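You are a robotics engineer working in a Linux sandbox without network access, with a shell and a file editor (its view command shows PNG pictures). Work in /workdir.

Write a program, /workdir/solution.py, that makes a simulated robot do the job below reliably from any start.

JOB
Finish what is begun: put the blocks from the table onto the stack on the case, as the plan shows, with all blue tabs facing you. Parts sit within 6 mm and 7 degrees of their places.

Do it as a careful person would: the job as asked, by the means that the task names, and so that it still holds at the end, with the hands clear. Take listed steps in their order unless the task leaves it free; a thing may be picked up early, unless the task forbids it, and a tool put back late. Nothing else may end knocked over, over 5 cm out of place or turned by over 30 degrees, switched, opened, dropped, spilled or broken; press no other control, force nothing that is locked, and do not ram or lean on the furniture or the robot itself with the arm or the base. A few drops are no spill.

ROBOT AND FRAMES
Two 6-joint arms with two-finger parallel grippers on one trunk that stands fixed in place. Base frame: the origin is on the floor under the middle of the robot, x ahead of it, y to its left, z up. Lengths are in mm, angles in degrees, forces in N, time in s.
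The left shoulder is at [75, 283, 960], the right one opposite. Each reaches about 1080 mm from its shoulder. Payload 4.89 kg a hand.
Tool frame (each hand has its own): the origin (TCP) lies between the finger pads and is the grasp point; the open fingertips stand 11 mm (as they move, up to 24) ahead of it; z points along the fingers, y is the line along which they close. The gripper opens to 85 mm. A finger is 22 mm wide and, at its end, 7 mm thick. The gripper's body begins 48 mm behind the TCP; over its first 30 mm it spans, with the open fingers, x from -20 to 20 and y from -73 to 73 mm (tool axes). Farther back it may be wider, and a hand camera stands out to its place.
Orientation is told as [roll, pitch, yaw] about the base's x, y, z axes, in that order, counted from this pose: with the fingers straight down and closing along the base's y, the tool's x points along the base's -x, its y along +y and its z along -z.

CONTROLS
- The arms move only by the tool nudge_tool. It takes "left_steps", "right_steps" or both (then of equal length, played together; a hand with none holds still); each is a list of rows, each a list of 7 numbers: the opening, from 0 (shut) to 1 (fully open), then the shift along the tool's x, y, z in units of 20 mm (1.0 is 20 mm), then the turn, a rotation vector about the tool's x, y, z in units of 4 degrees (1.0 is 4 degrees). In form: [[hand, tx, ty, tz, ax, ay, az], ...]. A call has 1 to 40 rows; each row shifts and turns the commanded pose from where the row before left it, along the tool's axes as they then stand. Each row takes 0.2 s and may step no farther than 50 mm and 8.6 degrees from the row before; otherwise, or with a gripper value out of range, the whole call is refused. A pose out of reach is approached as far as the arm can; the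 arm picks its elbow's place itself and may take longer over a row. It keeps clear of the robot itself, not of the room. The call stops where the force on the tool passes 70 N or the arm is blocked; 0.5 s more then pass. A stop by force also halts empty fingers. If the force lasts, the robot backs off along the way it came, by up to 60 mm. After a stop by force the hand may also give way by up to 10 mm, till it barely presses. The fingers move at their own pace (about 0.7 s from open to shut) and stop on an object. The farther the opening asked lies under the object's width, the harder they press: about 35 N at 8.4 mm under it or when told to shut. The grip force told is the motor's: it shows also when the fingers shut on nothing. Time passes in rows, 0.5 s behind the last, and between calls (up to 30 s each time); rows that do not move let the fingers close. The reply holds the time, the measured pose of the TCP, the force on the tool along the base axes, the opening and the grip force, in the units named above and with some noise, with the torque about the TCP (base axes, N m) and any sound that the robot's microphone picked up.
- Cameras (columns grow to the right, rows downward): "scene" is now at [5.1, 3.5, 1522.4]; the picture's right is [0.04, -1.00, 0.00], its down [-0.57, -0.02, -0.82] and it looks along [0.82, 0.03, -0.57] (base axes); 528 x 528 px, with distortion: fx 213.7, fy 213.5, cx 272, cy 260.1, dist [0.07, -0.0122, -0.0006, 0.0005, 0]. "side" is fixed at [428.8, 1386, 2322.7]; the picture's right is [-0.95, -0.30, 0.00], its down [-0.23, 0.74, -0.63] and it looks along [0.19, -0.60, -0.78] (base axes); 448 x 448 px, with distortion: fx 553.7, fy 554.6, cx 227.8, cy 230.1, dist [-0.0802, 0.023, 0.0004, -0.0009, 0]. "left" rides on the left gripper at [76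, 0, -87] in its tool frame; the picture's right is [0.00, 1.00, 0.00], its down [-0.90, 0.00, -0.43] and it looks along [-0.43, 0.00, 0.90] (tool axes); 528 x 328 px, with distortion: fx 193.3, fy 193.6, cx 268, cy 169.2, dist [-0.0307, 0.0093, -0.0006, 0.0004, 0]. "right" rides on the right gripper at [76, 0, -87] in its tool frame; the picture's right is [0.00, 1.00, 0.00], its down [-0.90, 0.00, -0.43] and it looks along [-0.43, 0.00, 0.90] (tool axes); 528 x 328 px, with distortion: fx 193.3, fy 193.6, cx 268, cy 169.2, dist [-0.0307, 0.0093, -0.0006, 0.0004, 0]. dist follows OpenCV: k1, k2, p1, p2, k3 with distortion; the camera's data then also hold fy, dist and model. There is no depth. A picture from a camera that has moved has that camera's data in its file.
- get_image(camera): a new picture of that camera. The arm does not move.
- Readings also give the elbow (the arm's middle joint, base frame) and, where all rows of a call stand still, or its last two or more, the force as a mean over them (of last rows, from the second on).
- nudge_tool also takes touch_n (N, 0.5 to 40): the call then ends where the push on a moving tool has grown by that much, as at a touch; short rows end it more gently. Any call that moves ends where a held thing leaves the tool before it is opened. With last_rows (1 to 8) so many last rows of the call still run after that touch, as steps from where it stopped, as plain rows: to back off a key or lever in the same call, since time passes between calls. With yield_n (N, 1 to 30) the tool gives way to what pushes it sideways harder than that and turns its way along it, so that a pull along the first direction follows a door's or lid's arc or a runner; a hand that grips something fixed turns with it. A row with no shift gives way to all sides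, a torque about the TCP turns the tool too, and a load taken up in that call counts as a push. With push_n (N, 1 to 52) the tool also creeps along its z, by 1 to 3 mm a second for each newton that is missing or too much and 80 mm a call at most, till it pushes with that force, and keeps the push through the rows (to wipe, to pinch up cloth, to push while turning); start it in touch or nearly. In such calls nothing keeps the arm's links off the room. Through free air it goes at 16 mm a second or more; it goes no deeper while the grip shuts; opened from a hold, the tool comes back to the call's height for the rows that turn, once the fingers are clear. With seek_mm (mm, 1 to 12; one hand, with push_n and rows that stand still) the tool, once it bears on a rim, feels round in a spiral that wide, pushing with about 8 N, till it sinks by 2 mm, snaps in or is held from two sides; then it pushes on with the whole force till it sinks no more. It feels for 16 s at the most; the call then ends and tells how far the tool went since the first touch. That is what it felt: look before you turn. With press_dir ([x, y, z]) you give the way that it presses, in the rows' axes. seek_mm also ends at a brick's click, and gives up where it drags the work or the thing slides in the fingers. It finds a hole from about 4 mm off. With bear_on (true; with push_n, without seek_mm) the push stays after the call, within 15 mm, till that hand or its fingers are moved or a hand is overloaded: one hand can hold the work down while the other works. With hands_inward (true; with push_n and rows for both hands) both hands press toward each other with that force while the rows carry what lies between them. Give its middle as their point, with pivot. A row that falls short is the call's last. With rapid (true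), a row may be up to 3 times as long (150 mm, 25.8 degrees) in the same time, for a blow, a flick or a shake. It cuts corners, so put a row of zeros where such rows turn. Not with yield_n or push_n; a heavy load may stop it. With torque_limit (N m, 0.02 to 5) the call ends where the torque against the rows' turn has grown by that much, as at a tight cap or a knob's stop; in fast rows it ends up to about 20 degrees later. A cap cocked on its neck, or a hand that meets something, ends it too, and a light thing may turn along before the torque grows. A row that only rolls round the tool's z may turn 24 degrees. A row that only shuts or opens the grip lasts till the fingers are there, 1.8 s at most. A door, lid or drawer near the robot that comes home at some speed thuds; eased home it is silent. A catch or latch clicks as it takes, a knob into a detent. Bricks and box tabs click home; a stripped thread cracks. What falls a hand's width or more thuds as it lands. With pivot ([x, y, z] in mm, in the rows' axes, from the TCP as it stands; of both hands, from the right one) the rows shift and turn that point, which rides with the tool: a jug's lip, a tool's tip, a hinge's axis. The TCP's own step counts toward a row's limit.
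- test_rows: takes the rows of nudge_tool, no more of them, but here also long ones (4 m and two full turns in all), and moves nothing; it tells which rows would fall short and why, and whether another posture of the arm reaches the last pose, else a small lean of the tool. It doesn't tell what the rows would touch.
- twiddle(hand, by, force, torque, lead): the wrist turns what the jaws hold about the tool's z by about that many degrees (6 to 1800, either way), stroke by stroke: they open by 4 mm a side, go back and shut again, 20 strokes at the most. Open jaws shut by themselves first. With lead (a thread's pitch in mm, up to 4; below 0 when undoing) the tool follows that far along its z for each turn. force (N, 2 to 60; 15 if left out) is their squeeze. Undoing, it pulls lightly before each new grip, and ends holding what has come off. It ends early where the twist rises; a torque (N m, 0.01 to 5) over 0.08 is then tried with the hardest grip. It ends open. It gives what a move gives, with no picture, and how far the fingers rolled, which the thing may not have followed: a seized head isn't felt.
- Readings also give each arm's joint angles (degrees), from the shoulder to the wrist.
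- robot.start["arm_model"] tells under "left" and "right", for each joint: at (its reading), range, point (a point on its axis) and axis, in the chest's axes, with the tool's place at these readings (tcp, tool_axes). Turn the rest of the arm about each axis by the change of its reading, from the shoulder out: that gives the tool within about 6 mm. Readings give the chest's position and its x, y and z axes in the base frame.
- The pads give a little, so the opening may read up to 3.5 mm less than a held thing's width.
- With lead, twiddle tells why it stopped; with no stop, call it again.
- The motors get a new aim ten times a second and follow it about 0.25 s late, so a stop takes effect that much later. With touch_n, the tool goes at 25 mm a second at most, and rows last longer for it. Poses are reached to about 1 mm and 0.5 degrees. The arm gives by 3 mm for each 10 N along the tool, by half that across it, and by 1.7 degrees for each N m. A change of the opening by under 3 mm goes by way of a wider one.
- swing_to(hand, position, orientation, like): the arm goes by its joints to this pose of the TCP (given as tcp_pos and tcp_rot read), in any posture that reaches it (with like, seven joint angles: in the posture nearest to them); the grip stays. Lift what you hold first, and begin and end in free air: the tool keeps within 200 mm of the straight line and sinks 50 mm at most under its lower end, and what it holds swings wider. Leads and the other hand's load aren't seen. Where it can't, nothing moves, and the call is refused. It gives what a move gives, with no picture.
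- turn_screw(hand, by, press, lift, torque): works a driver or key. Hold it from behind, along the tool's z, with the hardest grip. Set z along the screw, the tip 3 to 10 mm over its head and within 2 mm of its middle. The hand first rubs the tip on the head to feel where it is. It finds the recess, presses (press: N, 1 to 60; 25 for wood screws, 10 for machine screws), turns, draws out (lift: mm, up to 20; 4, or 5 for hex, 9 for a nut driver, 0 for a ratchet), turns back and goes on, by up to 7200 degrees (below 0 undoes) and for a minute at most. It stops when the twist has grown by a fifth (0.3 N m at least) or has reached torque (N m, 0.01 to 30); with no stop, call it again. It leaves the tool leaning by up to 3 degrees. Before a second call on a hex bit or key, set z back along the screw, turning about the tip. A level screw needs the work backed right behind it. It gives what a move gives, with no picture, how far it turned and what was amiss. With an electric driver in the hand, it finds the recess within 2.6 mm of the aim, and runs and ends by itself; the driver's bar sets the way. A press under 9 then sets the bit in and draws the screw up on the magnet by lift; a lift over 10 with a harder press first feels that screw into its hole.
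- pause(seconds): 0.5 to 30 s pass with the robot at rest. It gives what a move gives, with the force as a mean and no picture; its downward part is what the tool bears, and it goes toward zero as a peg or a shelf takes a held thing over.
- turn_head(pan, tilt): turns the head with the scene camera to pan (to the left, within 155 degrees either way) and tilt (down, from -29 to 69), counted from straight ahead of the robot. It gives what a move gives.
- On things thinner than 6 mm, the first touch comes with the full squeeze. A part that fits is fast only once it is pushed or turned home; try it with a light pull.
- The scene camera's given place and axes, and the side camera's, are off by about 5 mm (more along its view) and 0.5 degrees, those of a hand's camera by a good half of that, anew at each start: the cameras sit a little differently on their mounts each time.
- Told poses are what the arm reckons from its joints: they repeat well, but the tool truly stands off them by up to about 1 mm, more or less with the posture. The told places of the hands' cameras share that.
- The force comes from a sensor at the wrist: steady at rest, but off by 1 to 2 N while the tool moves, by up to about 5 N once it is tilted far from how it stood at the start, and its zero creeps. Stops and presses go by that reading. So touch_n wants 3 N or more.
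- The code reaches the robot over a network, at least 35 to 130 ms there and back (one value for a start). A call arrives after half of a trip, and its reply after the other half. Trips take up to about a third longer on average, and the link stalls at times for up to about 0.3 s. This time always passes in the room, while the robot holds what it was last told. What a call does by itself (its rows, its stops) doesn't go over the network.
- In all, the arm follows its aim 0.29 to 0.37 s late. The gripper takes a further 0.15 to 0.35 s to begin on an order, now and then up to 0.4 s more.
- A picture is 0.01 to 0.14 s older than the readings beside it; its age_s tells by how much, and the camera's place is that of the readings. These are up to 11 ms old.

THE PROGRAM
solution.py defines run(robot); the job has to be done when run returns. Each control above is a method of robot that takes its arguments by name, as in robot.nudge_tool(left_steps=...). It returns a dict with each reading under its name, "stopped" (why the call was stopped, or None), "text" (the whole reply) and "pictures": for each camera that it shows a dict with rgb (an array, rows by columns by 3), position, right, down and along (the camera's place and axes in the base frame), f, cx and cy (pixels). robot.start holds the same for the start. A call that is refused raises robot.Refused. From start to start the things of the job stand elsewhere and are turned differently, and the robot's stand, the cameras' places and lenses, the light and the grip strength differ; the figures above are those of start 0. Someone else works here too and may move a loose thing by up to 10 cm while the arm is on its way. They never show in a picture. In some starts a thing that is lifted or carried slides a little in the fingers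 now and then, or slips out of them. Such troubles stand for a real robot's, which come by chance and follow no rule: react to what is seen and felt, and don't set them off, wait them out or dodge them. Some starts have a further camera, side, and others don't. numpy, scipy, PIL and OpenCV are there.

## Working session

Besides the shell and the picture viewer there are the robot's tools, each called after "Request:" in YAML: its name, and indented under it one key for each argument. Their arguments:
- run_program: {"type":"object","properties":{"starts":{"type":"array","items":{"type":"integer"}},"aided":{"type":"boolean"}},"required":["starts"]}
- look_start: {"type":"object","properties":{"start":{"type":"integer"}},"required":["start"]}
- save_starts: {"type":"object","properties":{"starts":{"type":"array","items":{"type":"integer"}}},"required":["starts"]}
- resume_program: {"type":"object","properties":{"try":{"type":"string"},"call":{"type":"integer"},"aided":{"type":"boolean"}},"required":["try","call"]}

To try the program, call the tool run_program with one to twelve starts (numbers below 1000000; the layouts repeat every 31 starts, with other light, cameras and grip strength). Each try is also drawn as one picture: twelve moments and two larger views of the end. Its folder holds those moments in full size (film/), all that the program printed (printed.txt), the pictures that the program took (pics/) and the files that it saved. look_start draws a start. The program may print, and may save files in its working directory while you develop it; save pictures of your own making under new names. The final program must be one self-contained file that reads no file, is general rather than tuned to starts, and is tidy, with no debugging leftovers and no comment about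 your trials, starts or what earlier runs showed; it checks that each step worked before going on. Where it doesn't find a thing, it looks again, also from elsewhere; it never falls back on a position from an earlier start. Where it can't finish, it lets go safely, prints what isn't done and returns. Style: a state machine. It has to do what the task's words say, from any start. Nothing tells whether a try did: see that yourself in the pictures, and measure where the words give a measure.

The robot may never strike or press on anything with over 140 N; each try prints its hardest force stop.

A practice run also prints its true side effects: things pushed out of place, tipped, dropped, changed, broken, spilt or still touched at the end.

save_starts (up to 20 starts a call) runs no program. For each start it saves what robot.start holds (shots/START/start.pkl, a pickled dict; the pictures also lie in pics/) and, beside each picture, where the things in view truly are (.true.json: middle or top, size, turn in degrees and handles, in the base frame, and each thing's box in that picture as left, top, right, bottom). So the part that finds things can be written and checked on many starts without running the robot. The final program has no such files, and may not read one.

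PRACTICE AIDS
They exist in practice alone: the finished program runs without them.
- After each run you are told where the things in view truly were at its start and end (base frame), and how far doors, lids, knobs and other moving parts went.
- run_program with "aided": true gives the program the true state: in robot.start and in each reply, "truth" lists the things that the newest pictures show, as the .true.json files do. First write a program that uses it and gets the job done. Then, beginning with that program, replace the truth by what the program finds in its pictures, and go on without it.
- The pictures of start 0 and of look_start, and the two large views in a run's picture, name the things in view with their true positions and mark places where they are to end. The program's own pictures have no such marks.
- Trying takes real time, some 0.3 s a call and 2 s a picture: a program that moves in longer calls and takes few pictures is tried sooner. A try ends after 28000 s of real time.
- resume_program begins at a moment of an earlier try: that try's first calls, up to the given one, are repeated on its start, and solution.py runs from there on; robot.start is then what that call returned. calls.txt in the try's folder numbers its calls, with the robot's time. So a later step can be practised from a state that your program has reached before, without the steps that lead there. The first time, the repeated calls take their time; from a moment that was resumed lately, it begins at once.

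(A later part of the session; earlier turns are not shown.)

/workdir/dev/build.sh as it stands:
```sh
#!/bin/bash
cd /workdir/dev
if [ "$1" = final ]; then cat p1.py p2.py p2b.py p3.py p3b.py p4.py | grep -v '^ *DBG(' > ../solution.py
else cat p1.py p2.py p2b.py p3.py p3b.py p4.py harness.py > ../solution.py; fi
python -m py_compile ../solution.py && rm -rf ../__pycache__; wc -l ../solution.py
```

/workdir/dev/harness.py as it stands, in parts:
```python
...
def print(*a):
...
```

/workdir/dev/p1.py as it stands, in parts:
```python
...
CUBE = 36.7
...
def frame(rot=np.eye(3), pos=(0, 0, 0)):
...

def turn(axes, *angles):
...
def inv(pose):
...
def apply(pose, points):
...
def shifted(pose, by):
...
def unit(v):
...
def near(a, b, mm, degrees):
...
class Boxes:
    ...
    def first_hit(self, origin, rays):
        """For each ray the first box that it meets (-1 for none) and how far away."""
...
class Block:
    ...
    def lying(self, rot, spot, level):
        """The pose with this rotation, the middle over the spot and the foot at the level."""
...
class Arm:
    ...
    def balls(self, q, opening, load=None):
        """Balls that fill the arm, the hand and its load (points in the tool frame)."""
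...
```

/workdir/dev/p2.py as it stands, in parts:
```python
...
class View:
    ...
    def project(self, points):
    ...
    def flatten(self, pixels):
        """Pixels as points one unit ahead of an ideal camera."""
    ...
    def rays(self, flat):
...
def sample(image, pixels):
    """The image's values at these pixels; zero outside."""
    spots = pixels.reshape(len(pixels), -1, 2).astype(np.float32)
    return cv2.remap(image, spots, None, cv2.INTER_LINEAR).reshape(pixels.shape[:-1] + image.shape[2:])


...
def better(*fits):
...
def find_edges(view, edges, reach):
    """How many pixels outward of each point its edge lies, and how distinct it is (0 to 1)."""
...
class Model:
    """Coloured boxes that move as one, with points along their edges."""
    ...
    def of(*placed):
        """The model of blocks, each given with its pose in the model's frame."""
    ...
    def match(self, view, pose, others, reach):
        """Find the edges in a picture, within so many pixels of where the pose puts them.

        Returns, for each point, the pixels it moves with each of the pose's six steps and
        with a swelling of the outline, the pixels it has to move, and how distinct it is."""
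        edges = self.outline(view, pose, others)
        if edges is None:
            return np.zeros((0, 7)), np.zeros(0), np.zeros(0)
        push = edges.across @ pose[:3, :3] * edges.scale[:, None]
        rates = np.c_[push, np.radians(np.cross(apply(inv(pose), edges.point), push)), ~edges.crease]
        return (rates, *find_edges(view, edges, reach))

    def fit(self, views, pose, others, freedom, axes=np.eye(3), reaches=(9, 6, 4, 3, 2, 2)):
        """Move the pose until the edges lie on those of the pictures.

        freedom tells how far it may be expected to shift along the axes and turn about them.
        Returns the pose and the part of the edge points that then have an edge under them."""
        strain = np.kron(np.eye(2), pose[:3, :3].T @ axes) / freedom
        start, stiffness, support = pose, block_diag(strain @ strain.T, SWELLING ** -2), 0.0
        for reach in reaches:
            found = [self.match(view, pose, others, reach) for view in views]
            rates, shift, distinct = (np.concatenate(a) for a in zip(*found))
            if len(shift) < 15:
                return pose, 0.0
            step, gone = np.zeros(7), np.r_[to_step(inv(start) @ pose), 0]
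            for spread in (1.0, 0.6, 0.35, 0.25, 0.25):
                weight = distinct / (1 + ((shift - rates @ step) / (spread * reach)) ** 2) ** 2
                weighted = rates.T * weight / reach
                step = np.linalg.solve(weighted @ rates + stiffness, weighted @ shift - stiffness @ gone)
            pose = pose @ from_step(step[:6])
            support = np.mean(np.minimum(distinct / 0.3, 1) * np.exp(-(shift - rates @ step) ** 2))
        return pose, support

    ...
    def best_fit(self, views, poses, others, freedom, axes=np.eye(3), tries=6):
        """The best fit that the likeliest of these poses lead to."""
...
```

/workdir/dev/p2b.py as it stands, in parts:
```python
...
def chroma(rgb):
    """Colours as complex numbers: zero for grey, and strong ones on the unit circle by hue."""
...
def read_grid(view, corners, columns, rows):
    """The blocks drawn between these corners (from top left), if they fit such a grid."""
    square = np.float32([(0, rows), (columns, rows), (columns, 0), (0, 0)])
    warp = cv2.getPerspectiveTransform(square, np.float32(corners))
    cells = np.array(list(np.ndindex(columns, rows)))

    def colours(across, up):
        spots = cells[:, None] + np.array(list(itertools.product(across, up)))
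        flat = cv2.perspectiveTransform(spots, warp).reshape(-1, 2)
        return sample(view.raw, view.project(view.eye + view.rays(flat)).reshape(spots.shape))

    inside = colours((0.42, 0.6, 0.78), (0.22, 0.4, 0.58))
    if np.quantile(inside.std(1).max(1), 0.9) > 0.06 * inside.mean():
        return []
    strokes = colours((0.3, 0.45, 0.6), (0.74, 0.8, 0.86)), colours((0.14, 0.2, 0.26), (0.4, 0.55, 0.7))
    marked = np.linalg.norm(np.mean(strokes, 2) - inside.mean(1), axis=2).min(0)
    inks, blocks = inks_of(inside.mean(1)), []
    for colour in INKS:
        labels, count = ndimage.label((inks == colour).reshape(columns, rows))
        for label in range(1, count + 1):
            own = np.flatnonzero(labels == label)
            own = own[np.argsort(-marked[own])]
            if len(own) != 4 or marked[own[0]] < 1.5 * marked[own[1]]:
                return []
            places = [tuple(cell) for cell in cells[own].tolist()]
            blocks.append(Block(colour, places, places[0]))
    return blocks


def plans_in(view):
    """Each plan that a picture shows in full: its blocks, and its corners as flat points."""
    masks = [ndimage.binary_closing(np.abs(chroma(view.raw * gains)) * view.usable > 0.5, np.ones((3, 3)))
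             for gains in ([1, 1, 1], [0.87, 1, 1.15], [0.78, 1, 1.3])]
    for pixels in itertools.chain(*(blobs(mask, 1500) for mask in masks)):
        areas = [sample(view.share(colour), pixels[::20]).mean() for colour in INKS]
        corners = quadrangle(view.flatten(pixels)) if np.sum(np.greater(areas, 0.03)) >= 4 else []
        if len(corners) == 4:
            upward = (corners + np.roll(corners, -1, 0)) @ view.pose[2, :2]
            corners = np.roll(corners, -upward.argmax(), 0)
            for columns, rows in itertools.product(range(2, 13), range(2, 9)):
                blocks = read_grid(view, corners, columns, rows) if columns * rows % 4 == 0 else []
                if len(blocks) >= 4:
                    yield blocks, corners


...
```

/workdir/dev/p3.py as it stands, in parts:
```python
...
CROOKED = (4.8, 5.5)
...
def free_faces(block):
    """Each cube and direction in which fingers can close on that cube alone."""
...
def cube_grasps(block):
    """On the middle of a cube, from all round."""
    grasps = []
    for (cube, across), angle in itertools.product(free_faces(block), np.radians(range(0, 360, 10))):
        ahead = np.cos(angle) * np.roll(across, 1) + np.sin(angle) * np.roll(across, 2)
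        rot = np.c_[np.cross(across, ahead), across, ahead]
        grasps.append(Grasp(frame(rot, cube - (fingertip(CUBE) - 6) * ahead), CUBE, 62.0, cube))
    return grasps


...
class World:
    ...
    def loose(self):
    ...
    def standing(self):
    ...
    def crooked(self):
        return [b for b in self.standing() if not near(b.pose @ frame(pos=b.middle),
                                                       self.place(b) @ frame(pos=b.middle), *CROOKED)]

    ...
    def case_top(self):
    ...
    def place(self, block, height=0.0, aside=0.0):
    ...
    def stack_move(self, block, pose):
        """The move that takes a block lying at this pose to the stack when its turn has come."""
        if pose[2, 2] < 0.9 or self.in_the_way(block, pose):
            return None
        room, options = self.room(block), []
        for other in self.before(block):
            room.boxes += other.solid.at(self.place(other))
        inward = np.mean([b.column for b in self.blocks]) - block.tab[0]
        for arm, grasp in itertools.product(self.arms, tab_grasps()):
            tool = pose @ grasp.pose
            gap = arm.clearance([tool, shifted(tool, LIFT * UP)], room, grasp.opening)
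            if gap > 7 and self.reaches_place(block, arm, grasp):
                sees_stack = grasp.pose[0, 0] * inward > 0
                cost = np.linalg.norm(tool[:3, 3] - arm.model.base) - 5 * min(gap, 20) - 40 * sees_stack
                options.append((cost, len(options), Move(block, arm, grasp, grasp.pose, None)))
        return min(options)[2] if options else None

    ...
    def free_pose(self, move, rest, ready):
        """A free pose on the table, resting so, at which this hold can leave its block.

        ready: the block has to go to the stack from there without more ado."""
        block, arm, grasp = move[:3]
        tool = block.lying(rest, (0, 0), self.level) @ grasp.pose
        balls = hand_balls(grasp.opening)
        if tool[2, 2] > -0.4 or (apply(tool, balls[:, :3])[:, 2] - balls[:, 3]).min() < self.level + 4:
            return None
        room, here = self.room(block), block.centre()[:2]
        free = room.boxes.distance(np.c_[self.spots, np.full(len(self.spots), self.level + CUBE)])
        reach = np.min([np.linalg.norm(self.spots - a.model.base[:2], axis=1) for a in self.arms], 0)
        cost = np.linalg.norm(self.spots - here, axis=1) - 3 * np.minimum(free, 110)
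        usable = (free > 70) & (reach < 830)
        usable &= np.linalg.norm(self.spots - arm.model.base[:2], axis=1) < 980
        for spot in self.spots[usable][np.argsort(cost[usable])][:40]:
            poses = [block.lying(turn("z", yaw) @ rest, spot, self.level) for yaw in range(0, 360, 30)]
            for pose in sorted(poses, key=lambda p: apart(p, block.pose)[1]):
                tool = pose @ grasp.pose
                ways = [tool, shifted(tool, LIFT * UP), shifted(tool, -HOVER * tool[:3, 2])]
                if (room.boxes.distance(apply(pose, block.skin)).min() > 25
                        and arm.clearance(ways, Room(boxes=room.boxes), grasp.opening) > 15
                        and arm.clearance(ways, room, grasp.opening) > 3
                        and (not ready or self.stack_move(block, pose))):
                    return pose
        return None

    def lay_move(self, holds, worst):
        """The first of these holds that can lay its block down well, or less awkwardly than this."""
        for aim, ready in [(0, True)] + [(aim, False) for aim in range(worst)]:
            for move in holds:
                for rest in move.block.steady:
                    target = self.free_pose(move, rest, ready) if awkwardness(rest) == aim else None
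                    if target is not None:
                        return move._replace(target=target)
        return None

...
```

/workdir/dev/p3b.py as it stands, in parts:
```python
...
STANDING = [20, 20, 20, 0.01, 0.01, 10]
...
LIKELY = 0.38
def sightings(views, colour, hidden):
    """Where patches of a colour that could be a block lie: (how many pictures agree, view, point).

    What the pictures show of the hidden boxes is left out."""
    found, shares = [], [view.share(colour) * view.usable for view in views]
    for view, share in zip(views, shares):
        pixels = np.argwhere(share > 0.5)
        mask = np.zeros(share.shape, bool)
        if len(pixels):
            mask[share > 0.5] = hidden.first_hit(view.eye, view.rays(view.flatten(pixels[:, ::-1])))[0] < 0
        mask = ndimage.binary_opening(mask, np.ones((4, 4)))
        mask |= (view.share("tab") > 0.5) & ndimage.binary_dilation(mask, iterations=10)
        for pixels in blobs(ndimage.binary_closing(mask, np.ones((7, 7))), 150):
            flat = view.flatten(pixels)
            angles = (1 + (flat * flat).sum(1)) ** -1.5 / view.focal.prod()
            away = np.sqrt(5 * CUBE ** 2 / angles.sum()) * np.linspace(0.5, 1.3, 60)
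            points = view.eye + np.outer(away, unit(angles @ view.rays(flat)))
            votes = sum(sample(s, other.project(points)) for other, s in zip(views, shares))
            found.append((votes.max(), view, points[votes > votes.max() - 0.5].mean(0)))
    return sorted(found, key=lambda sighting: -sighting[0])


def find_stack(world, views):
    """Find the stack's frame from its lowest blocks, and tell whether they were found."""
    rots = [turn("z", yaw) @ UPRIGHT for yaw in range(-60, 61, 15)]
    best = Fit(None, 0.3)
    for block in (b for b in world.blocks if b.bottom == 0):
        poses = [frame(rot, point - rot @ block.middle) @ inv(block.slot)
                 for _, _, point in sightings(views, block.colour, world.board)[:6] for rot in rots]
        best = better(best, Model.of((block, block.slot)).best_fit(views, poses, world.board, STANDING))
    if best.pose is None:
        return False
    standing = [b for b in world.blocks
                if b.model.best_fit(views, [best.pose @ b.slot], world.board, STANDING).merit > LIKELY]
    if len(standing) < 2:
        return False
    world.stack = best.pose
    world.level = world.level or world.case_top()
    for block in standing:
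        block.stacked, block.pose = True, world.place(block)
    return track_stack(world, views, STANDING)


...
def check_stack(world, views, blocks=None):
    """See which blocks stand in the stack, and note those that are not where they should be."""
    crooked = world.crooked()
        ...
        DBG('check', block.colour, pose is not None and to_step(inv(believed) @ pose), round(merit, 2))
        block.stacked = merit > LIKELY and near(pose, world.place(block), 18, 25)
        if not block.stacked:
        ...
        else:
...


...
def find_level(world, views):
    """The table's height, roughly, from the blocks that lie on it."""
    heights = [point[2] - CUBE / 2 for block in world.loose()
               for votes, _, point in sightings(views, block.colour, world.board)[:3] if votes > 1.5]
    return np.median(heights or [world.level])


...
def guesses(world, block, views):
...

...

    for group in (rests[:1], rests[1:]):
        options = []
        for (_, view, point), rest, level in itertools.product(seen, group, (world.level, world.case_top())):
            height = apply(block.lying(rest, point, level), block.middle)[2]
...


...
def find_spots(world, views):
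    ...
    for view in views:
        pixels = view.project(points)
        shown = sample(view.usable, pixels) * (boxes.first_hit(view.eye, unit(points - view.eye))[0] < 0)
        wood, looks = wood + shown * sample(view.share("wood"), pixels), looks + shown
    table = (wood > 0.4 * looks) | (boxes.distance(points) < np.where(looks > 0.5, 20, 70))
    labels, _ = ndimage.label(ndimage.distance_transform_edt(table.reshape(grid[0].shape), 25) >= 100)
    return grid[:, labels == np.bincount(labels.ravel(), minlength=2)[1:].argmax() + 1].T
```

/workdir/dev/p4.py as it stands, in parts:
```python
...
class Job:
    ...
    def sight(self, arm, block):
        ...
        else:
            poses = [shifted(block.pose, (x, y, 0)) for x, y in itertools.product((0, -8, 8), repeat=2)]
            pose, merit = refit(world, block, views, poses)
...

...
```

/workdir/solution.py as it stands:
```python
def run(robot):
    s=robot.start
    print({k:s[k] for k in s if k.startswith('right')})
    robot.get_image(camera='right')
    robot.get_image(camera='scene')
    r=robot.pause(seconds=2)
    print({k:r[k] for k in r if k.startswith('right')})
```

```bash
cd /workdir; python - <<'E'
def sub(f,a,b):
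    f='dev/'+f+'.py'; s=open(f).read(); assert s.count(a)==1,(f,a,s.count(a)); open(f,'w').write(s.replace(a,b))
sub('p2',"""    return cv2.remap(image, spots, None, cv2.INTER_LINEAR).reshape(pixels.shape[:-1] + image.shape[2:])""",
"""    values = cv2.remap(image, spots, None, cv2.INTER_LINEAR)
    return values.reshape(pixels.shape[:-1] + image.shape[2:])""")
sub('p2',"""        rates = np.c_[push, np.radians(np.cross(apply(inv(pose), edges.point), push)), ~edges.crease]
        return (rates, *find_edges(view, edges, reach))""",
"""        swing = np.radians(np.cross(apply(inv(pose), edges.point), push))
        return (np.c_[push, swing, ~edges.crease], *find_edges(view, edges, reach))""")
sub('p2',"""                step = np.linalg.solve(weighted @ rates + stiffness, weighted @ shift - stiffness @ gone)""",
"""                step = np.linalg.solve(weighted @ rates + stiffness,
                                       weighted @ shift - stiffness @ gone)""")
sub('p2b',"""    strokes = colours((0.3, 0.45, 0.6), (0.74, 0.8, 0.86)), colours((0.14, 0.2, 0.26), (0.4, 0.55, 0.7))""",
"""    strokes = [colours((0.3, 0.45, 0.6), (0.74, 0.8, 0.86)),
               colours((0.14, 0.2, 0.26), (0.4, 0.55, 0.7))]""")
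sub('p2b',"""    masks = [ndimage.binary_closing(np.abs(chroma(view.raw * gains)) * view.usable > 0.5, np.ones((3, 3)))
             for gains in ([1, 1, 1], [0.87, 1, 1.15], [0.78, 1, 1.3])]
""","""    vivid = [np.abs(chroma(view.raw * gains)) * view.usable > 0.5
             for gains in ([1, 1, 1], [0.87, 1, 1.15], [0.78, 1, 1.3])]
    masks = [ndimage.binary_closing(mask, np.ones((3, 3))) for mask in vivid]
""")
sub('p3',"""    grasps = []
    for (cube, across), angle in itertools.product(free_faces(block), np.radians(range(0, 360, 10))):""",
"""    grasps, angles = [], np.radians(range(0, 360, 10))
    for (cube, across), angle in itertools.product(free_faces(block), angles):""")
sub('p3',"""    grasps = []
    for (point, across, width, opening), lean in itertools.product(sites, np.radians(range(-45, 50, 5))):""",
"""    grasps, leans = [], np.radians(range(-45, 50, 5))
    for (point, across, width, opening), lean in itertools.product(sites, leans):""")
sub('p3',"""        return [b for b in self.standing() if not near(b.pose @ frame(pos=b.middle),
                                                       self.place(b) @ frame(pos=b.middle), *CROOKED)]""",
"""        return [b for b in self.standing() if not near(
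            b.pose @ frame(pos=b.middle), self.place(b) @ frame(pos=b.middle), *CROOKED)]""")
sub('p3',"""                cost = np.linalg.norm(tool[:3, 3] - arm.model.base) - 5 * min(gap, 20) - 40 * sees_stack
""","""                away = np.linalg.norm(tool[:3, 3] - arm.model.base)
                cost = away - 5 * min(gap, 20) - 40 * sees_stack
""")
sub('p3',"""        if tool[2, 2] > -0.4 or (apply(tool, balls[:, :3])[:, 2] - balls[:, 3]).min() < self.level + 4:""",
"""        lowest = (apply(tool, balls[:, :3])[:, 2] - balls[:, 3]).min()
        if tool[2, 2] > -0.4 or lowest < self.level + 4:""")
sub('p3',"""        reach = np.min([np.linalg.norm(self.spots - a.model.base[:2], axis=1) for a in self.arms], 0)
        cost = np.linalg.norm(self.spots - here, axis=1) - 3 * np.minimum(free, 110)
        usable = (free > 70) & (reach < 830)
        usable &= np.linalg.norm(self.spots - arm.model.base[:2], axis=1) < 980
""","""        away = {a: np.linalg.norm(self.spots - a.model.base[:2], axis=1) for a in self.arms}
        cost = np.linalg.norm(self.spots - here, axis=1) - 3 * np.minimum(free, 110)
        usable = (free > 70) & (away[arm] < 980) & (np.minimum(*away.values()) < 830)
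        rots = [turn("z", yaw) @ rest for yaw in range(0, 360, 30)]
""")
sub('p3',"""            poses = [block.lying(turn("z", yaw) @ rest, spot, self.level) for yaw in range(0, 360, 30)]""",
"""            poses = [block.lying(rot, spot, self.level) for rot in rots]""")
sub('p3','''"""The first of these holds that can lay its block down well, or less awkwardly than this."""''',
'''"""The first of these holds that can lay its block ready, or less awkwardly than this."""''')
sub('p3b',"""            mask[share > 0.5] = hidden.first_hit(view.eye, view.rays(view.flatten(pixels[:, ::-1])))[0] < 0""",
"""            rays = view.rays(view.flatten(pixels[:, ::-1]))
            mask[share > 0.5] = hidden.first_hit(view.eye, rays)[0] < 0""")
sub('p3b',"""        poses = [frame(rot, point - rot @ block.middle) @ inv(block.slot)
                 for _, _, point in sightings(views, block.colour, world.board)[:6] for rot in rots]
        best = better(best, Model.of((block, block.slot)).best_fit(views, poses, world.board, STANDING))""",
"""        model = Model.of((block, block.slot))
        poses = [frame(rot, point - rot @ block.middle) @ inv(block.slot)
                 for _, _, point in sightings(views, block.colour, world.board)[:6] for rot in rots]
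        best = better(best, model.best_fit(views, poses, world.board, STANDING))""")
sub('p3b',"""    standing = [b for b in world.blocks
                if b.model.best_fit(views, [best.pose @ b.slot], world.board, STANDING).merit > LIKELY]""",
"""    standing = [b for b in world.blocks if b.model.best_fit(
        views, [best.pose @ b.slot], world.board, STANDING).merit > LIKELY]""")
sub('p3b',"""    heights = [point[2] - CUBE / 2 for block in world.loose()
               for votes, _, point in sightings(views, block.colour, world.board)[:3] if votes > 1.5]""",
"""    seen = [s for block in world.loose() for s in sightings(views, block.colour, world.board)[:3]]
    heights = [point[2] - CUBE / 2 for votes, _, point in seen if votes > 1.5]""")
sub('p3b',"""        options = []
        for (_, view, point), rest, level in itertools.product(seen, group, (world.level, world.case_top())):""",
"""        options, levels = [], (world.level, world.case_top())
        for (_, view, point), rest, level in itertools.product(seen, group, levels):""")
sub('p3b',"""        pixels = view.project(points)
        shown = sample(view.usable, pixels) * (boxes.first_hit(view.eye, unit(points - view.eye))[0] < 0)""",
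"""        pixels, rays = view.project(points), unit(points - view.eye)
        shown = sample(view.usable, pixels) * (boxes.first_hit(view.eye, rays)[0] < 0)""")
sub('p3b',"""    labels, _ = ndimage.label(ndimage.distance_transform_edt(table.reshape(grid[0].shape), 25) >= 100)""",
"""    margin = ndimage.distance_transform_edt(table.reshape(grid[0].shape), 25)
    labels, _ = ndimage.label(margin >= 100)""")
sub('p4',"""            poses = [shifted(block.pose, (x, y, 0)) for x, y in itertools.product((0, -8, 8), repeat=2)]""",
"""            poses = [shifted(block.pose, (x, y, 0)) for x in (0, -8, 8) for y in (0, -8, 8)]""")
E
dev/build.sh final; awk 'length>100' solution.py
python - <<'E'
import ast,re
s=open('/workdir/solution.py').read(); t=ast.parse(s)
names=set()
for n in ast.walk(t):
    if isinstance(n,(ast.FunctionDef,ast.ClassDef)): names.add(n.name)
    if isinstance(n,ast.Name) and isinstance(n.ctx,ast.Store): names.add(n.id)
    if isinstance(n,ast.Attribute) and isinstance(n.ctx,ast.Store): names.add(n.attr)
    if isinstance(n,ast.alias): names.add(n.asname or n.name)
print([n for n in names if len(re.findall(r'\b'+n+r'\b',s))<2])
for f in ast.walk(t):
    if isinstance(f,ast.FunctionDef):
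        st={n.id for n in ast.walk(f) if isinstance(n,ast.Name) and isinstance(n.ctx,ast.Store)}|{a.arg for a in f.args.args}
        ld={n.id for n in ast.walk(f) if isinstance(n,ast.Name) and isinstance(n.ctx,ast.Load)}
        if st-ld-{'_','self'}: print(f.name,st-ld)
E
sed -n 68,90p runs/013_start131/out.txt | cut -c1-120
```

```text
1695 ../solution.py
['__add__', '__len__']
    pic 25
    track [-0.6  0.7  0.5  0.  -0.2  0. ] 0.54
    check green [-0.7 -0.2  0.2  0.   0.4  0. ] 0.8
    check purple [ 0.5  0.2 -0.1 -0.   0.   0. ] 0.79
    check red [19.6 -0.9 -7.5  0.   7.5  0. ] 0.77
    check blue [ 0.7 -2.   0.7  0.   4.2  0. ] 0.02
    find red 48 0.38
    find red 60 0.38
    find red 60 0.45
    find blue 0 0.38
    find blue 0 0.38
    find blue 0 0.38
    find white 1 0.75
    find yellow 1 0.77
    find pink 1 0.72
    find teal 1 0.73
    find red 1 0.71
    find orange 1 0.79
!! search: not found: the blue block of column 5, row 3
recover t=184.1 
survey t=184.1 
    pic 26
    pic 27
```

```bash
cd /workdir; sed -i 's/near(pose, world.place(block), 18, 25)/near(pose, world.place(block), 26, 25)/' dev/p3b.py; dev/build.sh final; python dev/t4.py 4 | head -1; grep -c DBG solution.py
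```

```text
1695 ../solution.py
0: red 24.0 0.3; 1: red 62.0 0.1; 2: red 24.0 0.3; 3: blue 62.0 0.1; 
0
```

Request:
run_program:
  starts: [2015,2018,2021,2022,2023,2024,2025,2026,2027,2028,2029,2030]

```text
start 2015: the program ran to its end; ended at 605 s after 383 calls; force stops 0; side effects: none; picture: runs/015_start2015/film.png
truly, at the start (base frame, mm): square block middle [793.0, -13.0, 857.0], turned -90.0 degrees; l-shaped block middle [794.0, 81.0, 857.0], turned -90.0 degrees; l-shaped block middle [794.0, 193.0, 857.0], turned -90.0 degrees; zigzag block middle [834.0, 654.0, 765.0], turned 75.0 degrees; zigzag block middle [872.0, 361.0, 765.0], turned -180.0 degrees; t-shaped block middle [677.0, 437.0, 765.0], turned -26.0 degrees; l-shaped block middle [829.0, 490.0, 765.0], turned -92.0 degrees; t-shaped block middle [780.0, -245.0, 765.0], turned 161.0 degrees; l-shaped block middle [1013.0, -28.0, 765.0], turned -40.0 degrees; straight block middle [659.0, -208.0, 765.0], turned 63.0 degrees; small aluminium case middle [793.0, 100.0, 780.0], turned -90.0 degrees
truly, at the end (base frame, mm): square block middle [794.0, -15.0, 857.0], turned -90.0 degrees; l-shaped block middle [794.0, 81.0, 857.0], turned -90.0 degrees; l-shaped block middle [794.0, 193.0, 857.0], turned -90.0 degrees; zigzag block middle [794.0, 176.0, 913.0], turned -90.0 degrees; zigzag block middle [795.0, 100.0, 913.0], turned -91.0 degrees; t-shaped block middle [796.0, 22.0, 913.0], turned -90.0 degrees; l-shaped block middle [795.0, 213.0, 913.0], turned -90.0 degrees; t-shaped block middle [794.0, -15.0, 950.0], turned -90.0 degrees; l-shaped block middle [795.0, 43.0, 968.0], turned -90.0 degrees; straight block middle [794.0, 174.0, 987.0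], turned -90.0 degrees
The stack stands as the plan shows.

start 2018: the program ran to its end; ended at 614 s after 397 calls; force stops 0; side effects: none; picture: runs/015_start2018/film.png
truly, at the start (base frame, mm): square block middle [793.0, -113.0, 857.0], turned -90.0 degrees; l-shaped block middle [793.0, -19.0, 857.0], turned -90.0 degrees; l-shaped block middle [794.0, 93.0, 857.0], turned -90.0 degrees; zigzag block middle [775.0, 289.0, 765.0], turned 90.0 degrees; zigzag block middle [1007.0, -49.0, 765.0], turned -50.0 degrees; t-shaped block middle [918.0, 285.0, 765.0], turned -9.0 degrees; l-shaped block middle [821.0, 505.0, 765.0], turned -151.0 degrees; t-shaped block middle [808.0, -328.0, 765.0], turned -96.0 degrees; l-shaped block middle [713.0, -469.0, 765.0], turned 26.0 degrees; straight block middle [647.0, -302.0, 765.0], turned -75.0 degrees; small aluminium case middle [793.0, 0.0, 780.0], turned -90.0 degrees
truly, at the end (base frame, mm): square block middle [793.0, -113.0, 857.0], turned -90.0 degrees; l-shaped block middle [794.0, -18.0, 857.0], turned -89.0 degrees; l-shaped block middle [794.0, 94.0, 857.0], turned -90.0 degrees; zigzag block middle [794.0, 77.0, 913.0], turned -90.0 degrees; zigzag block middle [792.0, 2.0, 913.0], turned -90.0 degrees; t-shaped block middle [795.0, -77.0, 913.0], turned -90.0 degrees; l-shaped block middle [794.0, 115.0, 913.0], turned -90.0 degrees; t-shaped block middle [792.0, -114.0, 950.0], turned -89.0 degrees; l-shaped block middle [794.0, -56.0, 968.0], turned -89.0 degrees; straight block middle [794.0, 75.0, 987.0], turned -89.0 degrees
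The stack stands as the plan shows.

start 2021: the program ran to its end; ended at 663 s after 437 calls; force stops 0; side effects: none; picture: runs/015_start2021/film.png
truly, at the start (base frame, mm): square block middle [793.0, -63.0, 857.0], turned -90.0 degrees; l-shaped block middle [794.0, 31.0, 857.0], turned -90.0 degrees; l-shaped block middle [794.0, 143.0, 857.0], turned -90.0 degrees; zigzag block middle [690.0, 313.0, 765.0], turned -66.0 degrees; zigzag block middle [893.0, 315.0, 765.0], turned -110.0 degrees; t-shaped block middle [740.0, 455.0, 765.0], turned -11.0 degrees; l-shaped block middle [882.0, 463.0, 765.0], turned -124.0 degrees; t-shaped block middle [799.0, -263.0, 765.0], turned -140.0 degrees; l-shaped block middle [1035.0, -224.0, 765.0], turned 78.0 degrees; straight block middle [648.0, -360.0, 765.0], turned 83.0 degrees; small aluminium case middle [793.0, 50.0, 780.0], turned -90.0 degrees
truly, at the end (base frame, mm): square block middle [794.0, -63.0, 857.0], turned -90.0 degrees; l-shaped block middle [794.0, 32.0, 857.0], turned -90.0 degrees; l-shaped block middle [794.0, 144.0, 857.0], turned -90.0 degrees; zigzag block middle [796.0, 127.0, 913.0], turned -91.0 degrees; zigzag block middle [795.0, 51.0, 913.0], turned -90.0 degrees; t-shaped block middle [793.0, -26.0, 913.0], turned -89.0 degrees; l-shaped block middle [795.0, 165.0, 913.0], turned -90.0 degrees; t-shaped block middle [792.0, -64.0, 950.0], turned -90.0 degrees; l-shaped block middle [792.0, -7.0, 968.0], turned -90.0 degrees; straight block middle [794.0, 125.0, 987.0], turned -89.0 degrees
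The stack stands as the plan shows.

start 2022: the program ran to its end; ended at 572 s after 404 calls; force stops 0; side effects: none; picture: runs/015_start2022/film.png
truly, at the start (base frame, mm): square block middle [793.0, -213.0, 857.0], turned -90.0 degrees; l-shaped block middle [793.0, -119.0, 857.0], turned -90.0 degrees; l-shaped block middle [793.0, -7.0, 857.0], turned -90.0 degrees; zigzag block middle [702.0, 169.0, 765.0], turned -137.0 degrees; zigzag block middle [911.0, 181.0, 765.0], turned 170.0 degrees; t-shaped block middle [752.0, 295.0, 765.0], turned 98.0 degrees; l-shaped block middle [903.0, 340.0, 765.0], turned -68.0 degrees; t-shaped block middle [762.0, -373.0, 765.0], turned -36.0 degrees; l-shaped block middle [1032.0, -398.0, 765.0], turned -71.0 degrees; straight block middle [785.0, -534.0, 765.0], turned 174.0 degrees; small aluminium case middle [793.0, -100.0, 780.0], turned -90.0 degrees
truly, at the end (base frame, mm): square block middle [793.0, -214.0, 857.0], turned -90.0 degrees; l-shaped block middle [794.0, -118.0, 857.0], turned -90.0 degrees; l-shaped block middle [794.0, -7.0, 857.0], turned -90.0 degrees; zigzag block middle [793.0, -23.0, 913.0], turned -91.0 degrees; zigzag block middle [794.0, -100.0, 913.0], turned -90.0 degrees; t-shaped block middle [794.0, -176.0, 913.0], turned -90.0 degrees; l-shaped block middle [794.0, 14.0, 913.0], turned -91.0 degrees; t-shaped block middle [791.0, -214.0, 950.0], turned -90.0 degrees; l-shaped block middle [792.0, -156.0, 968.0], turned -91.0 degrees; straight block middle [795.0, -25.0, 987.0], turned -90.0 degrees
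The stack stands as the plan shows.

start 2023: the program ran to its end; ended at 649 s after 415 calls; force stops 0; side effects: none; picture: runs/015_start2023/film.png
truly, at the start (base frame, mm): square block middle [843.0, -163.0, 857.0], turned -90.0 degrees; l-shaped block middle [843.0, -69.0, 857.0], turned -90.0 degrees; l-shaped block middle [844.0, 43.0, 857.0], turned -90.0 degrees; zigzag block middle [780.0, 214.0, 765.0], turned -107.0 degrees; zigzag block middle [927.0, 220.0, 765.0], turned -80.0 degrees; t-shaped block middle [817.0, 459.0, 765.0], turned 71.0 degrees; l-shaped block middle [936.0, 347.0, 765.0], turned -91.0 degrees; t-shaped block middle [871.0, -477.0, 765.0], turned 116.0 degrees; l-shaped block middle [1070.0, -263.0, 765.0], turned 10.0 degrees; straight block middle [716.0, -328.0, 765.0], turned -54.0 degrees
truly, at the end (base frame, mm): square block middle [843.0, -163.0, 857.0], turned -90.0 degrees; l-shaped block middle [843.0, -68.0, 857.0], turned -90.0 degrees; l-shaped block middle [844.0, 43.0, 857.0], turned -90.0 degrees; zigzag block middle [844.0, 27.0, 913.0], turned -90.0 degrees; zigzag block middle [843.0, -49.0, 913.0], turned -90.0 degrees; t-shaped block middle [843.0, -127.0, 913.0], turned -90.0 degrees; l-shaped block middle [844.0, 64.0, 913.0], turned -90.0 degrees; t-shaped block middle [841.0, -164.0, 950.0], turned -89.0 degrees; l-shaped block middle [844.0, -107.0, 968.0], turned -89.0 degrees; straight block middle [845.0, 25.0, 987.0], turned -89.0 degrees
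The stack stands as the plan shows.

start 2024: the program ran to its end; ended at 605 s after 397 calls; force stops 0; side effects: none; picture: runs/015_start2024/film.png
truly, at the start (base frame, mm): square block middle [793.0, -113.0, 857.0], turned -90.0 degrees; l-shaped block middle [793.0, -19.0, 857.0], turned -90.0 degrees; l-shaped block middle [794.0, 93.0, 857.0], turned -90.0 degrees; zigzag block middle [678.0, 283.0, 765.0], turned -92.0 degrees; zigzag block middle [853.0, 267.0, 765.0], turned -66.0 degrees; t-shaped block middle [737.0, 408.0, 765.0], turned 50.0 degrees; l-shaped block middle [920.0, 382.0, 765.0], turned 92.0 degrees; t-shaped block middle [727.0, -378.0, 765.0], turned 11.0 degrees; l-shaped block middle [949.0, -430.0, 765.0], turned -46.0 degrees; straight block middle [817.0, -259.0, 765.0], turned 8.0 degrees; small aluminium case middle [793.0, 0.0, 780.0], turned -90.0 degrees
truly, at the end (base frame, mm): square block middle [794.0, -114.0, 857.0], turned -91.0 degrees; l-shaped block middle [794.0, -19.0, 857.0], turned -90.0 degrees; l-shaped block middle [794.0, 93.0, 857.0], turned -90.0 degrees; zigzag block middle [796.0, 76.0, 913.0], turned -90.0 degrees; zigzag block middle [793.0, 0.0, 913.0], turned -90.0 degrees; t-shaped block middle [792.0, -77.0, 913.0], turned -90.0 degrees; l-shaped block middle [794.0, 114.0, 913.0], turned -90.0 degrees; t-shaped block middle [792.0, -114.0, 950.0], turned -90.0 degrees; l-shaped block middle [793.0, -56.0, 968.0], turned -90.0 degrees; straight block middle [793.0, 74.0, 987.0], turned -91.0 degrees
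The stack stands as the plan shows.

start 2025: the program ran to its end; ended at 575 s after 367 calls; force stops 0; side effects: none; picture: runs/015_start2025/film.png
truly, at the start (base frame, mm): square block middle [843.0, -113.0, 857.0], turned -90.0 degrees; l-shaped block middle [843.0, -19.0, 857.0], turned -90.0 degrees; l-shaped block middle [844.0, 93.0, 857.0], turned -90.0 degrees; zigzag block middle [950.0, 503.0, 765.0], turned -178.0 degrees; zigzag block middle [927.0, 271.0, 765.0], turned 81.0 degrees; t-shaped block middle [740.0, 310.0, 765.0], turned -68.0 degrees; l-shaped block middle [739.0, 492.0, 765.0], turned 51.0 degrees; t-shaped block middle [940.0, -366.0, 765.0], turned -15.0 degrees; l-shaped block middle [1032.0, -202.0, 765.0], turned -158.0 degrees; straight block middle [803.0, -336.0, 765.0], turned 51.0 degrees
truly, at the end (base frame, mm): square block middle [843.0, -114.0, 857.0], turned -90.0 degrees; l-shaped block middle [844.0, -18.0, 857.0], turned -90.0 degrees; l-shaped block middle [844.0, 93.0, 857.0], turned -90.0 degrees; zigzag block middle [844.0, 76.0, 913.0], turned -91.0 degrees; zigzag block middle [843.0, 1.0, 913.0], turned -90.0 degrees; t-shaped block middle [846.0, -76.0, 913.0], turned -89.0 degrees; l-shaped block middle [844.0, 113.0, 913.0], turned -91.0 degrees; t-shaped block middle [843.0, -115.0, 950.0], turned -90.0 degrees; l-shaped block middle [846.0, -57.0, 968.0], turned -90.0 degrees; straight block middle [844.0, 74.0, 987.0], turned -90.0 degrees
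The stack stands as the plan shows.

start 2026: the program ran to its end; ended at 612 s after 394 calls; force stops 0; side effects: none; picture: runs/015_start2026/film.png
truly, at the start (base frame, mm): square block middle [793.0, -113.0, 857.0], turned -90.0 degrees; l-shaped block middle [793.0, -19.0, 857.0], turned -90.0 degrees; l-shaped block middle [794.0, 93.0, 857.0], turned -90.0 degrees; zigzag block middle [705.0, 357.0, 765.0], turned 72.0 degrees; zigzag block middle [854.0, 283.0, 765.0], turned -81.0 degrees; t-shaped block middle [689.0, 517.0, 765.0], turned 72.0 degrees; l-shaped block middle [847.0, 489.0, 765.0], turned 167.0 degrees; t-shaped block middle [981.0, -179.0, 765.0], turned -129.0 degrees; l-shaped block middle [829.0, -443.0, 765.0], turned 28.0 degrees; straight block middle [670.0, -360.0, 765.0], turned -69.0 degrees; small aluminium case middle [793.0, 0.0, 780.0], turned -90.0 degrees
truly, at the end (base frame, mm): square block middle [794.0, -113.0, 857.0], turned -90.0 degrees; l-shaped block middle [794.0, -18.0, 857.0], turned -90.0 degrees; l-shaped block middle [794.0, 94.0, 857.0], turned -90.0 degrees; zigzag block middle [794.0, 78.0, 913.0], turned -91.0 degrees; zigzag block middle [793.0, 2.0, 913.0], turned -90.0 degrees; t-shaped block middle [794.0, -75.0, 913.0], turned -90.0 degrees; l-shaped block middle [795.0, 115.0, 913.0], turned -91.0 degrees; t-shaped block middle [792.0, -114.0, 950.0], turned -89.0 degrees; l-shaped block middle [794.0, -56.0, 968.0], turned -90.0 degrees; straight block middle [795.0, 76.0, 987.0], turned -89.0 degrees
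The stack stands as the plan shows.

start 2027: the program ran to its end; ended at 582 s after 368 calls; force stops 0; side effects: none; picture: runs/015_start2027/film.png
truly, at the start (base frame, mm): square block middle [793.0, -213.0, 857.0], turned -90.0 degrees; l-shaped block middle [793.0, -119.0, 857.0], turned -90.0 degrees; l-shaped block middle [793.0, -6.0, 857.0], turned -90.0 degrees; zigzag block middle [699.0, 160.0, 765.0], turned -77.0 degrees; zigzag block middle [863.0, 174.0, 765.0], turned -61.0 degrees; t-shaped block middle [699.0, 289.0, 765.0], turned -90.0 degrees; l-shaped block middle [863.0, 398.0, 765.0], turned -77.0 degrees; t-shaped block middle [761.0, -379.0, 765.0], turned 99.0 degrees; l-shaped block middle [887.0, -560.0, 765.0], turned -20.0 degrees; straight block middle [691.0, -563.0, 765.0], turned -153.0 degrees; small aluminium case middle [793.0, -100.0, 780.0], turned -90.0 degrees
truly, at the end (base frame, mm): square block middle [794.0, -213.0, 857.0], turned -90.0 degrees; l-shaped block middle [794.0, -118.0, 857.0], turned -90.0 degrees; l-shaped block middle [794.0, -6.0, 857.0], turned -90.0 degrees; zigzag block middle [794.0, -23.0, 913.0], turned -90.0 degrees; zigzag block middle [793.0, -99.0, 913.0], turned -90.0 degrees; t-shaped block middle [794.0, -176.0, 913.0], turned -90.0 degrees; l-shaped block middle [794.0, 15.0, 913.0], turned -90.0 degrees; t-shaped block middle [792.0, -213.0, 950.0], turned -90.0 degrees; l-shaped block middle [793.0, -156.0, 968.0], turned -89.0 degrees; straight block middle [794.0, -25.0, 987.0], turned -90.0 degrees
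The stack stands as the plan shows.

start 2028: the program ran to its end; ended at 594 s after 377 calls; force stops 0; side effects: none; picture: runs/015_start2028/film.png
truly, at the start (base frame, mm): square block middle [793.0, -63.0, 857.0], turned -90.0 degrees; l-shaped block middle [794.0, 31.0, 857.0], turned -90.0 degrees; l-shaped block middle [794.0, 143.0, 857.0], turned -90.0 degrees; zigzag block middle [704.0, 358.0, 765.0], turned -28.0 degrees; zigzag block middle [891.0, 410.0, 765.0], turned 140.0 degrees; t-shaped block middle [659.0, 513.0, 765.0], turned 163.0 degrees; l-shaped block middle [873.0, 574.0, 765.0], turned -156.0 degrees; t-shaped block middle [774.0, -310.0, 765.0], turned 180.0 degrees; l-shaped block middle [944.0, -310.0, 765.0], turned -42.0 degrees; straight block middle [668.0, -281.0, 765.0], turned -58.0 degrees
truly, at the end (base frame, mm): square block middle [793.0, -64.0, 857.0], turned -89.0 degrees; l-shaped block middle [794.0, 32.0, 857.0], turned -89.0 degrees; l-shaped block middle [794.0, 144.0, 857.0], turned -90.0 degrees; zigzag block middle [794.0, 126.0, 913.0], turned -92.0 degrees; zigzag block middle [794.0, 51.0, 913.0], turned -89.0 degrees; t-shaped block middle [795.0, -26.0, 913.0], turned -89.0 degrees; l-shaped block middle [794.0, 165.0, 913.0], turned -91.0 degrees; t-shaped block middle [793.0, -66.0, 950.0], turned -90.0 degrees; l-shaped block middle [794.0, -7.0, 968.0], turned -89.0 degrees; straight block middle [795.0, 124.0, 987.0], turned -91.0 degrees
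The stack stands as the plan shows.

start 2029: the program ran to its end; ended at 608 s after 383 calls; force stops 0; side effects: none; picture: runs/015_start2029/film.png
truly, at the start (base frame, mm): square block middle [793.0, -63.0, 857.0], turned -90.0 degrees; l-shaped block middle [794.0, 31.0, 857.0], turned -90.0 degrees; l-shaped block middle [794.0, 143.0, 857.0], turned -90.0 degrees; zigzag block middle [890.0, 552.0, 765.0], turned 106.0 degrees; zigzag block middle [932.0, 320.0, 765.0], turned 2.0 degrees; t-shaped block middle [740.0, 574.0, 765.0], turned -49.0 degrees; l-shaped block middle [819.0, 439.0, 765.0], turned -98.0 degrees; t-shaped block middle [771.0, -290.0, 765.0], turned -14.0 degrees; l-shaped block middle [1003.0, -273.0, 765.0], turned -49.0 degrees; straight block middle [663.0, -282.0, 765.0], turned -92.0 degrees; small aluminium case middle [793.0, 50.0, 780.0], turned -90.0 degrees
truly, at the end (base frame, mm): square block middle [794.0, -64.0, 857.0], turned -91.0 degrees; l-shaped block middle [794.0, 32.0, 857.0], turned -90.0 degrees; l-shaped block middle [794.0, 143.0, 857.0], turned -90.0 degrees; zigzag block middle [795.0, 128.0, 913.0], turned -90.0 degrees; zigzag block middle [794.0, 51.0, 913.0], turned -90.0 degrees; t-shaped block middle [795.0, -26.0, 913.0], turned -91.0 degrees; l-shaped block middle [794.0, 166.0, 913.0], turned -90.0 degrees; t-shaped block middle [790.0, -63.0, 950.0], turned -90.0 degrees; l-shaped block middle [794.0, -5.0, 968.0], turned -89.0 degrees; straight block middle [794.0, 126.0, 987.0], turned -90.0 degrees
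The stack stands as the plan shows.

start 2030: the program ran to its end; ended at 646 s after 415 calls; force stops 0; side effects: none; picture: runs/015_start2030/film.png
truly, at the start (base frame, mm): square block middle [793.0, -63.0, 857.0], turned -90.0 degrees; l-shaped block middle [793.0, 31.0, 857.0], turned -90.0 degrees; l-shaped block middle [793.0, 144.0, 857.0], turned -90.0 degrees; zigzag block middle [695.0, 310.0, 765.0], turned -110.0 degrees; zigzag block middle [937.0, 342.0, 765.0], turned -25.0 degrees; t-shaped block middle [745.0, 515.0, 765.0], turned -30.0 degrees; l-shaped block middle [893.0, 518.0, 765.0], turned 99.0 degrees; t-shaped block middle [811.0, -267.0, 765.0], turned -160.0 degrees; l-shaped block middle [989.0, -13.0, 765.0], turned 27.0 degrees; straight block middle [634.0, -51.0, 765.0], turned -70.0 degrees; small aluminium case middle [793.0, 50.0, 780.0], turned -90.0 degrees
truly, at the end (base frame, mm): square block middle [794.0, -63.0, 857.0], turned -90.0 degrees; l-shaped block middle [794.0, 32.0, 857.0], turned -90.0 degrees; l-shaped block middle [794.0, 144.0, 857.0], turned -90.0 degrees; zigzag block middle [793.0, 128.0, 913.0], turned -90.0 degrees; zigzag block middle [793.0, 52.0, 913.0], turned -90.0 degrees; t-shaped block middle [794.0, -25.0, 913.0], turned -89.0 degrees; l-shaped block middle [794.0, 165.0, 913.0], turned -90.0 degrees; t-shaped block middle [791.0, -64.0, 950.0], turned -90.0 degrees; l-shaped block middle [795.0, -7.0, 968.0], turned -89.0 degrees; straight block middle [794.0, 125.0, 987.0], turned -89.0 degrees
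The stack stands as the plan shows.
```

```bash
cd /workdir; cp solution.py dev/final_015.py; cmp solution.py runs/015_start2015/solution.py && echo same; ls runs/015_start2015; cat runs/015_*/printed.txt | sort | uniq -c
cat > dev/err.py <<'E'
import numpy as np
OFF=np.array([-112.5,-18.75,93.75,75,0,-75,112.5,-112.5,-56.25,75])
def err(name,cx,cy,s):
    p=np.array(s.split(),float).reshape(10,2); e=np.hypot(p[:,0]-cx-.5,p[:,1]-cy-OFF); print(name,'worst',e.max().round(1),'mm, block',e.argmax())
E
python - <<'E'
exec(open('/workdir/dev/err.py').read())
err(2015,793,100,'794 -15 794 81 794 193 794 176 795 100 796 22 795 213 794 -15 795 43 794 174')
err(2018,793,0,'793 -113 794 -18 794 94 794 77 792 2 795 -77 794 115 792 -114 794 -56 794 75')
err(2021,793,50,'794 -63 794 32 794 144 796 127 795 51 793 -26 795 165 792 -64 792 -7 794 125')
err(2022,793,-100,'793 -214 794 -118 794 -7 793 -23 794 -100 794 -176 794 14 791 -214 792 -156 795 -25')
err(2023,843,-50,'843 -163 843 -68 844 43 844 27 843 -49 843 -127 844 64 841 -164 844 -107 845 25')
err(2024,793,0,'794 -114 794 -19 794 93 796 76 793 0 792 -77 794 114 792 -114 793 -56 793 74')
err(2025,843,0,'843 -114 844 -18 844 93 844 76 843 1 846 -76 844 113 843 -115 846 -57 844 74')
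err(2026,793,0,'794 -113 794 -18 794 94 794 78 793 2 794 -75 795 115 792 -114 794 -56 795 76')
err(2027,793,-100,'794 -213 794 -118 794 -6 794 -23 793 -99 794 -176 794 15 792 -213 793 -156 794 -25')
err(2028,793,50,'793 -64 794 32 794 144 794 126 794 51 795 -26 794 165 793 -66 794 -7 795 124')
err(2029,793,50,'794 -64 794 32 794 143 795 128 794 51 795 -26 794 166 790 -63 794 -5 794 126')
err(2030,793,50,'794 -63 794 32 794 144 793 128 793 52 794 -25 794 165 791 -64 795 -7 794 125')
E
```

```text
same
calls.txt
film
film.png
pics
printed.txt
solution.py
     12 The stack stands as the plan shows.
2015 worst 3.9 mm, block 5
2018 worst 2.5 mm, block 6
2021 worst 3.2 mm, block 3
2022 worst 2.9 mm, block 7
2023 worst 2.9 mm, block 7
2024 worst 2.7 mm, block 3
2025 worst 2.7 mm, block 5
2026 worst 3.0 mm, block 3
2027 worst 2.5 mm, block 6
2028 worst 3.5 mm, block 7
2029 worst 3.5 mm, block 6
2030 worst 3.0 mm, block 3
```

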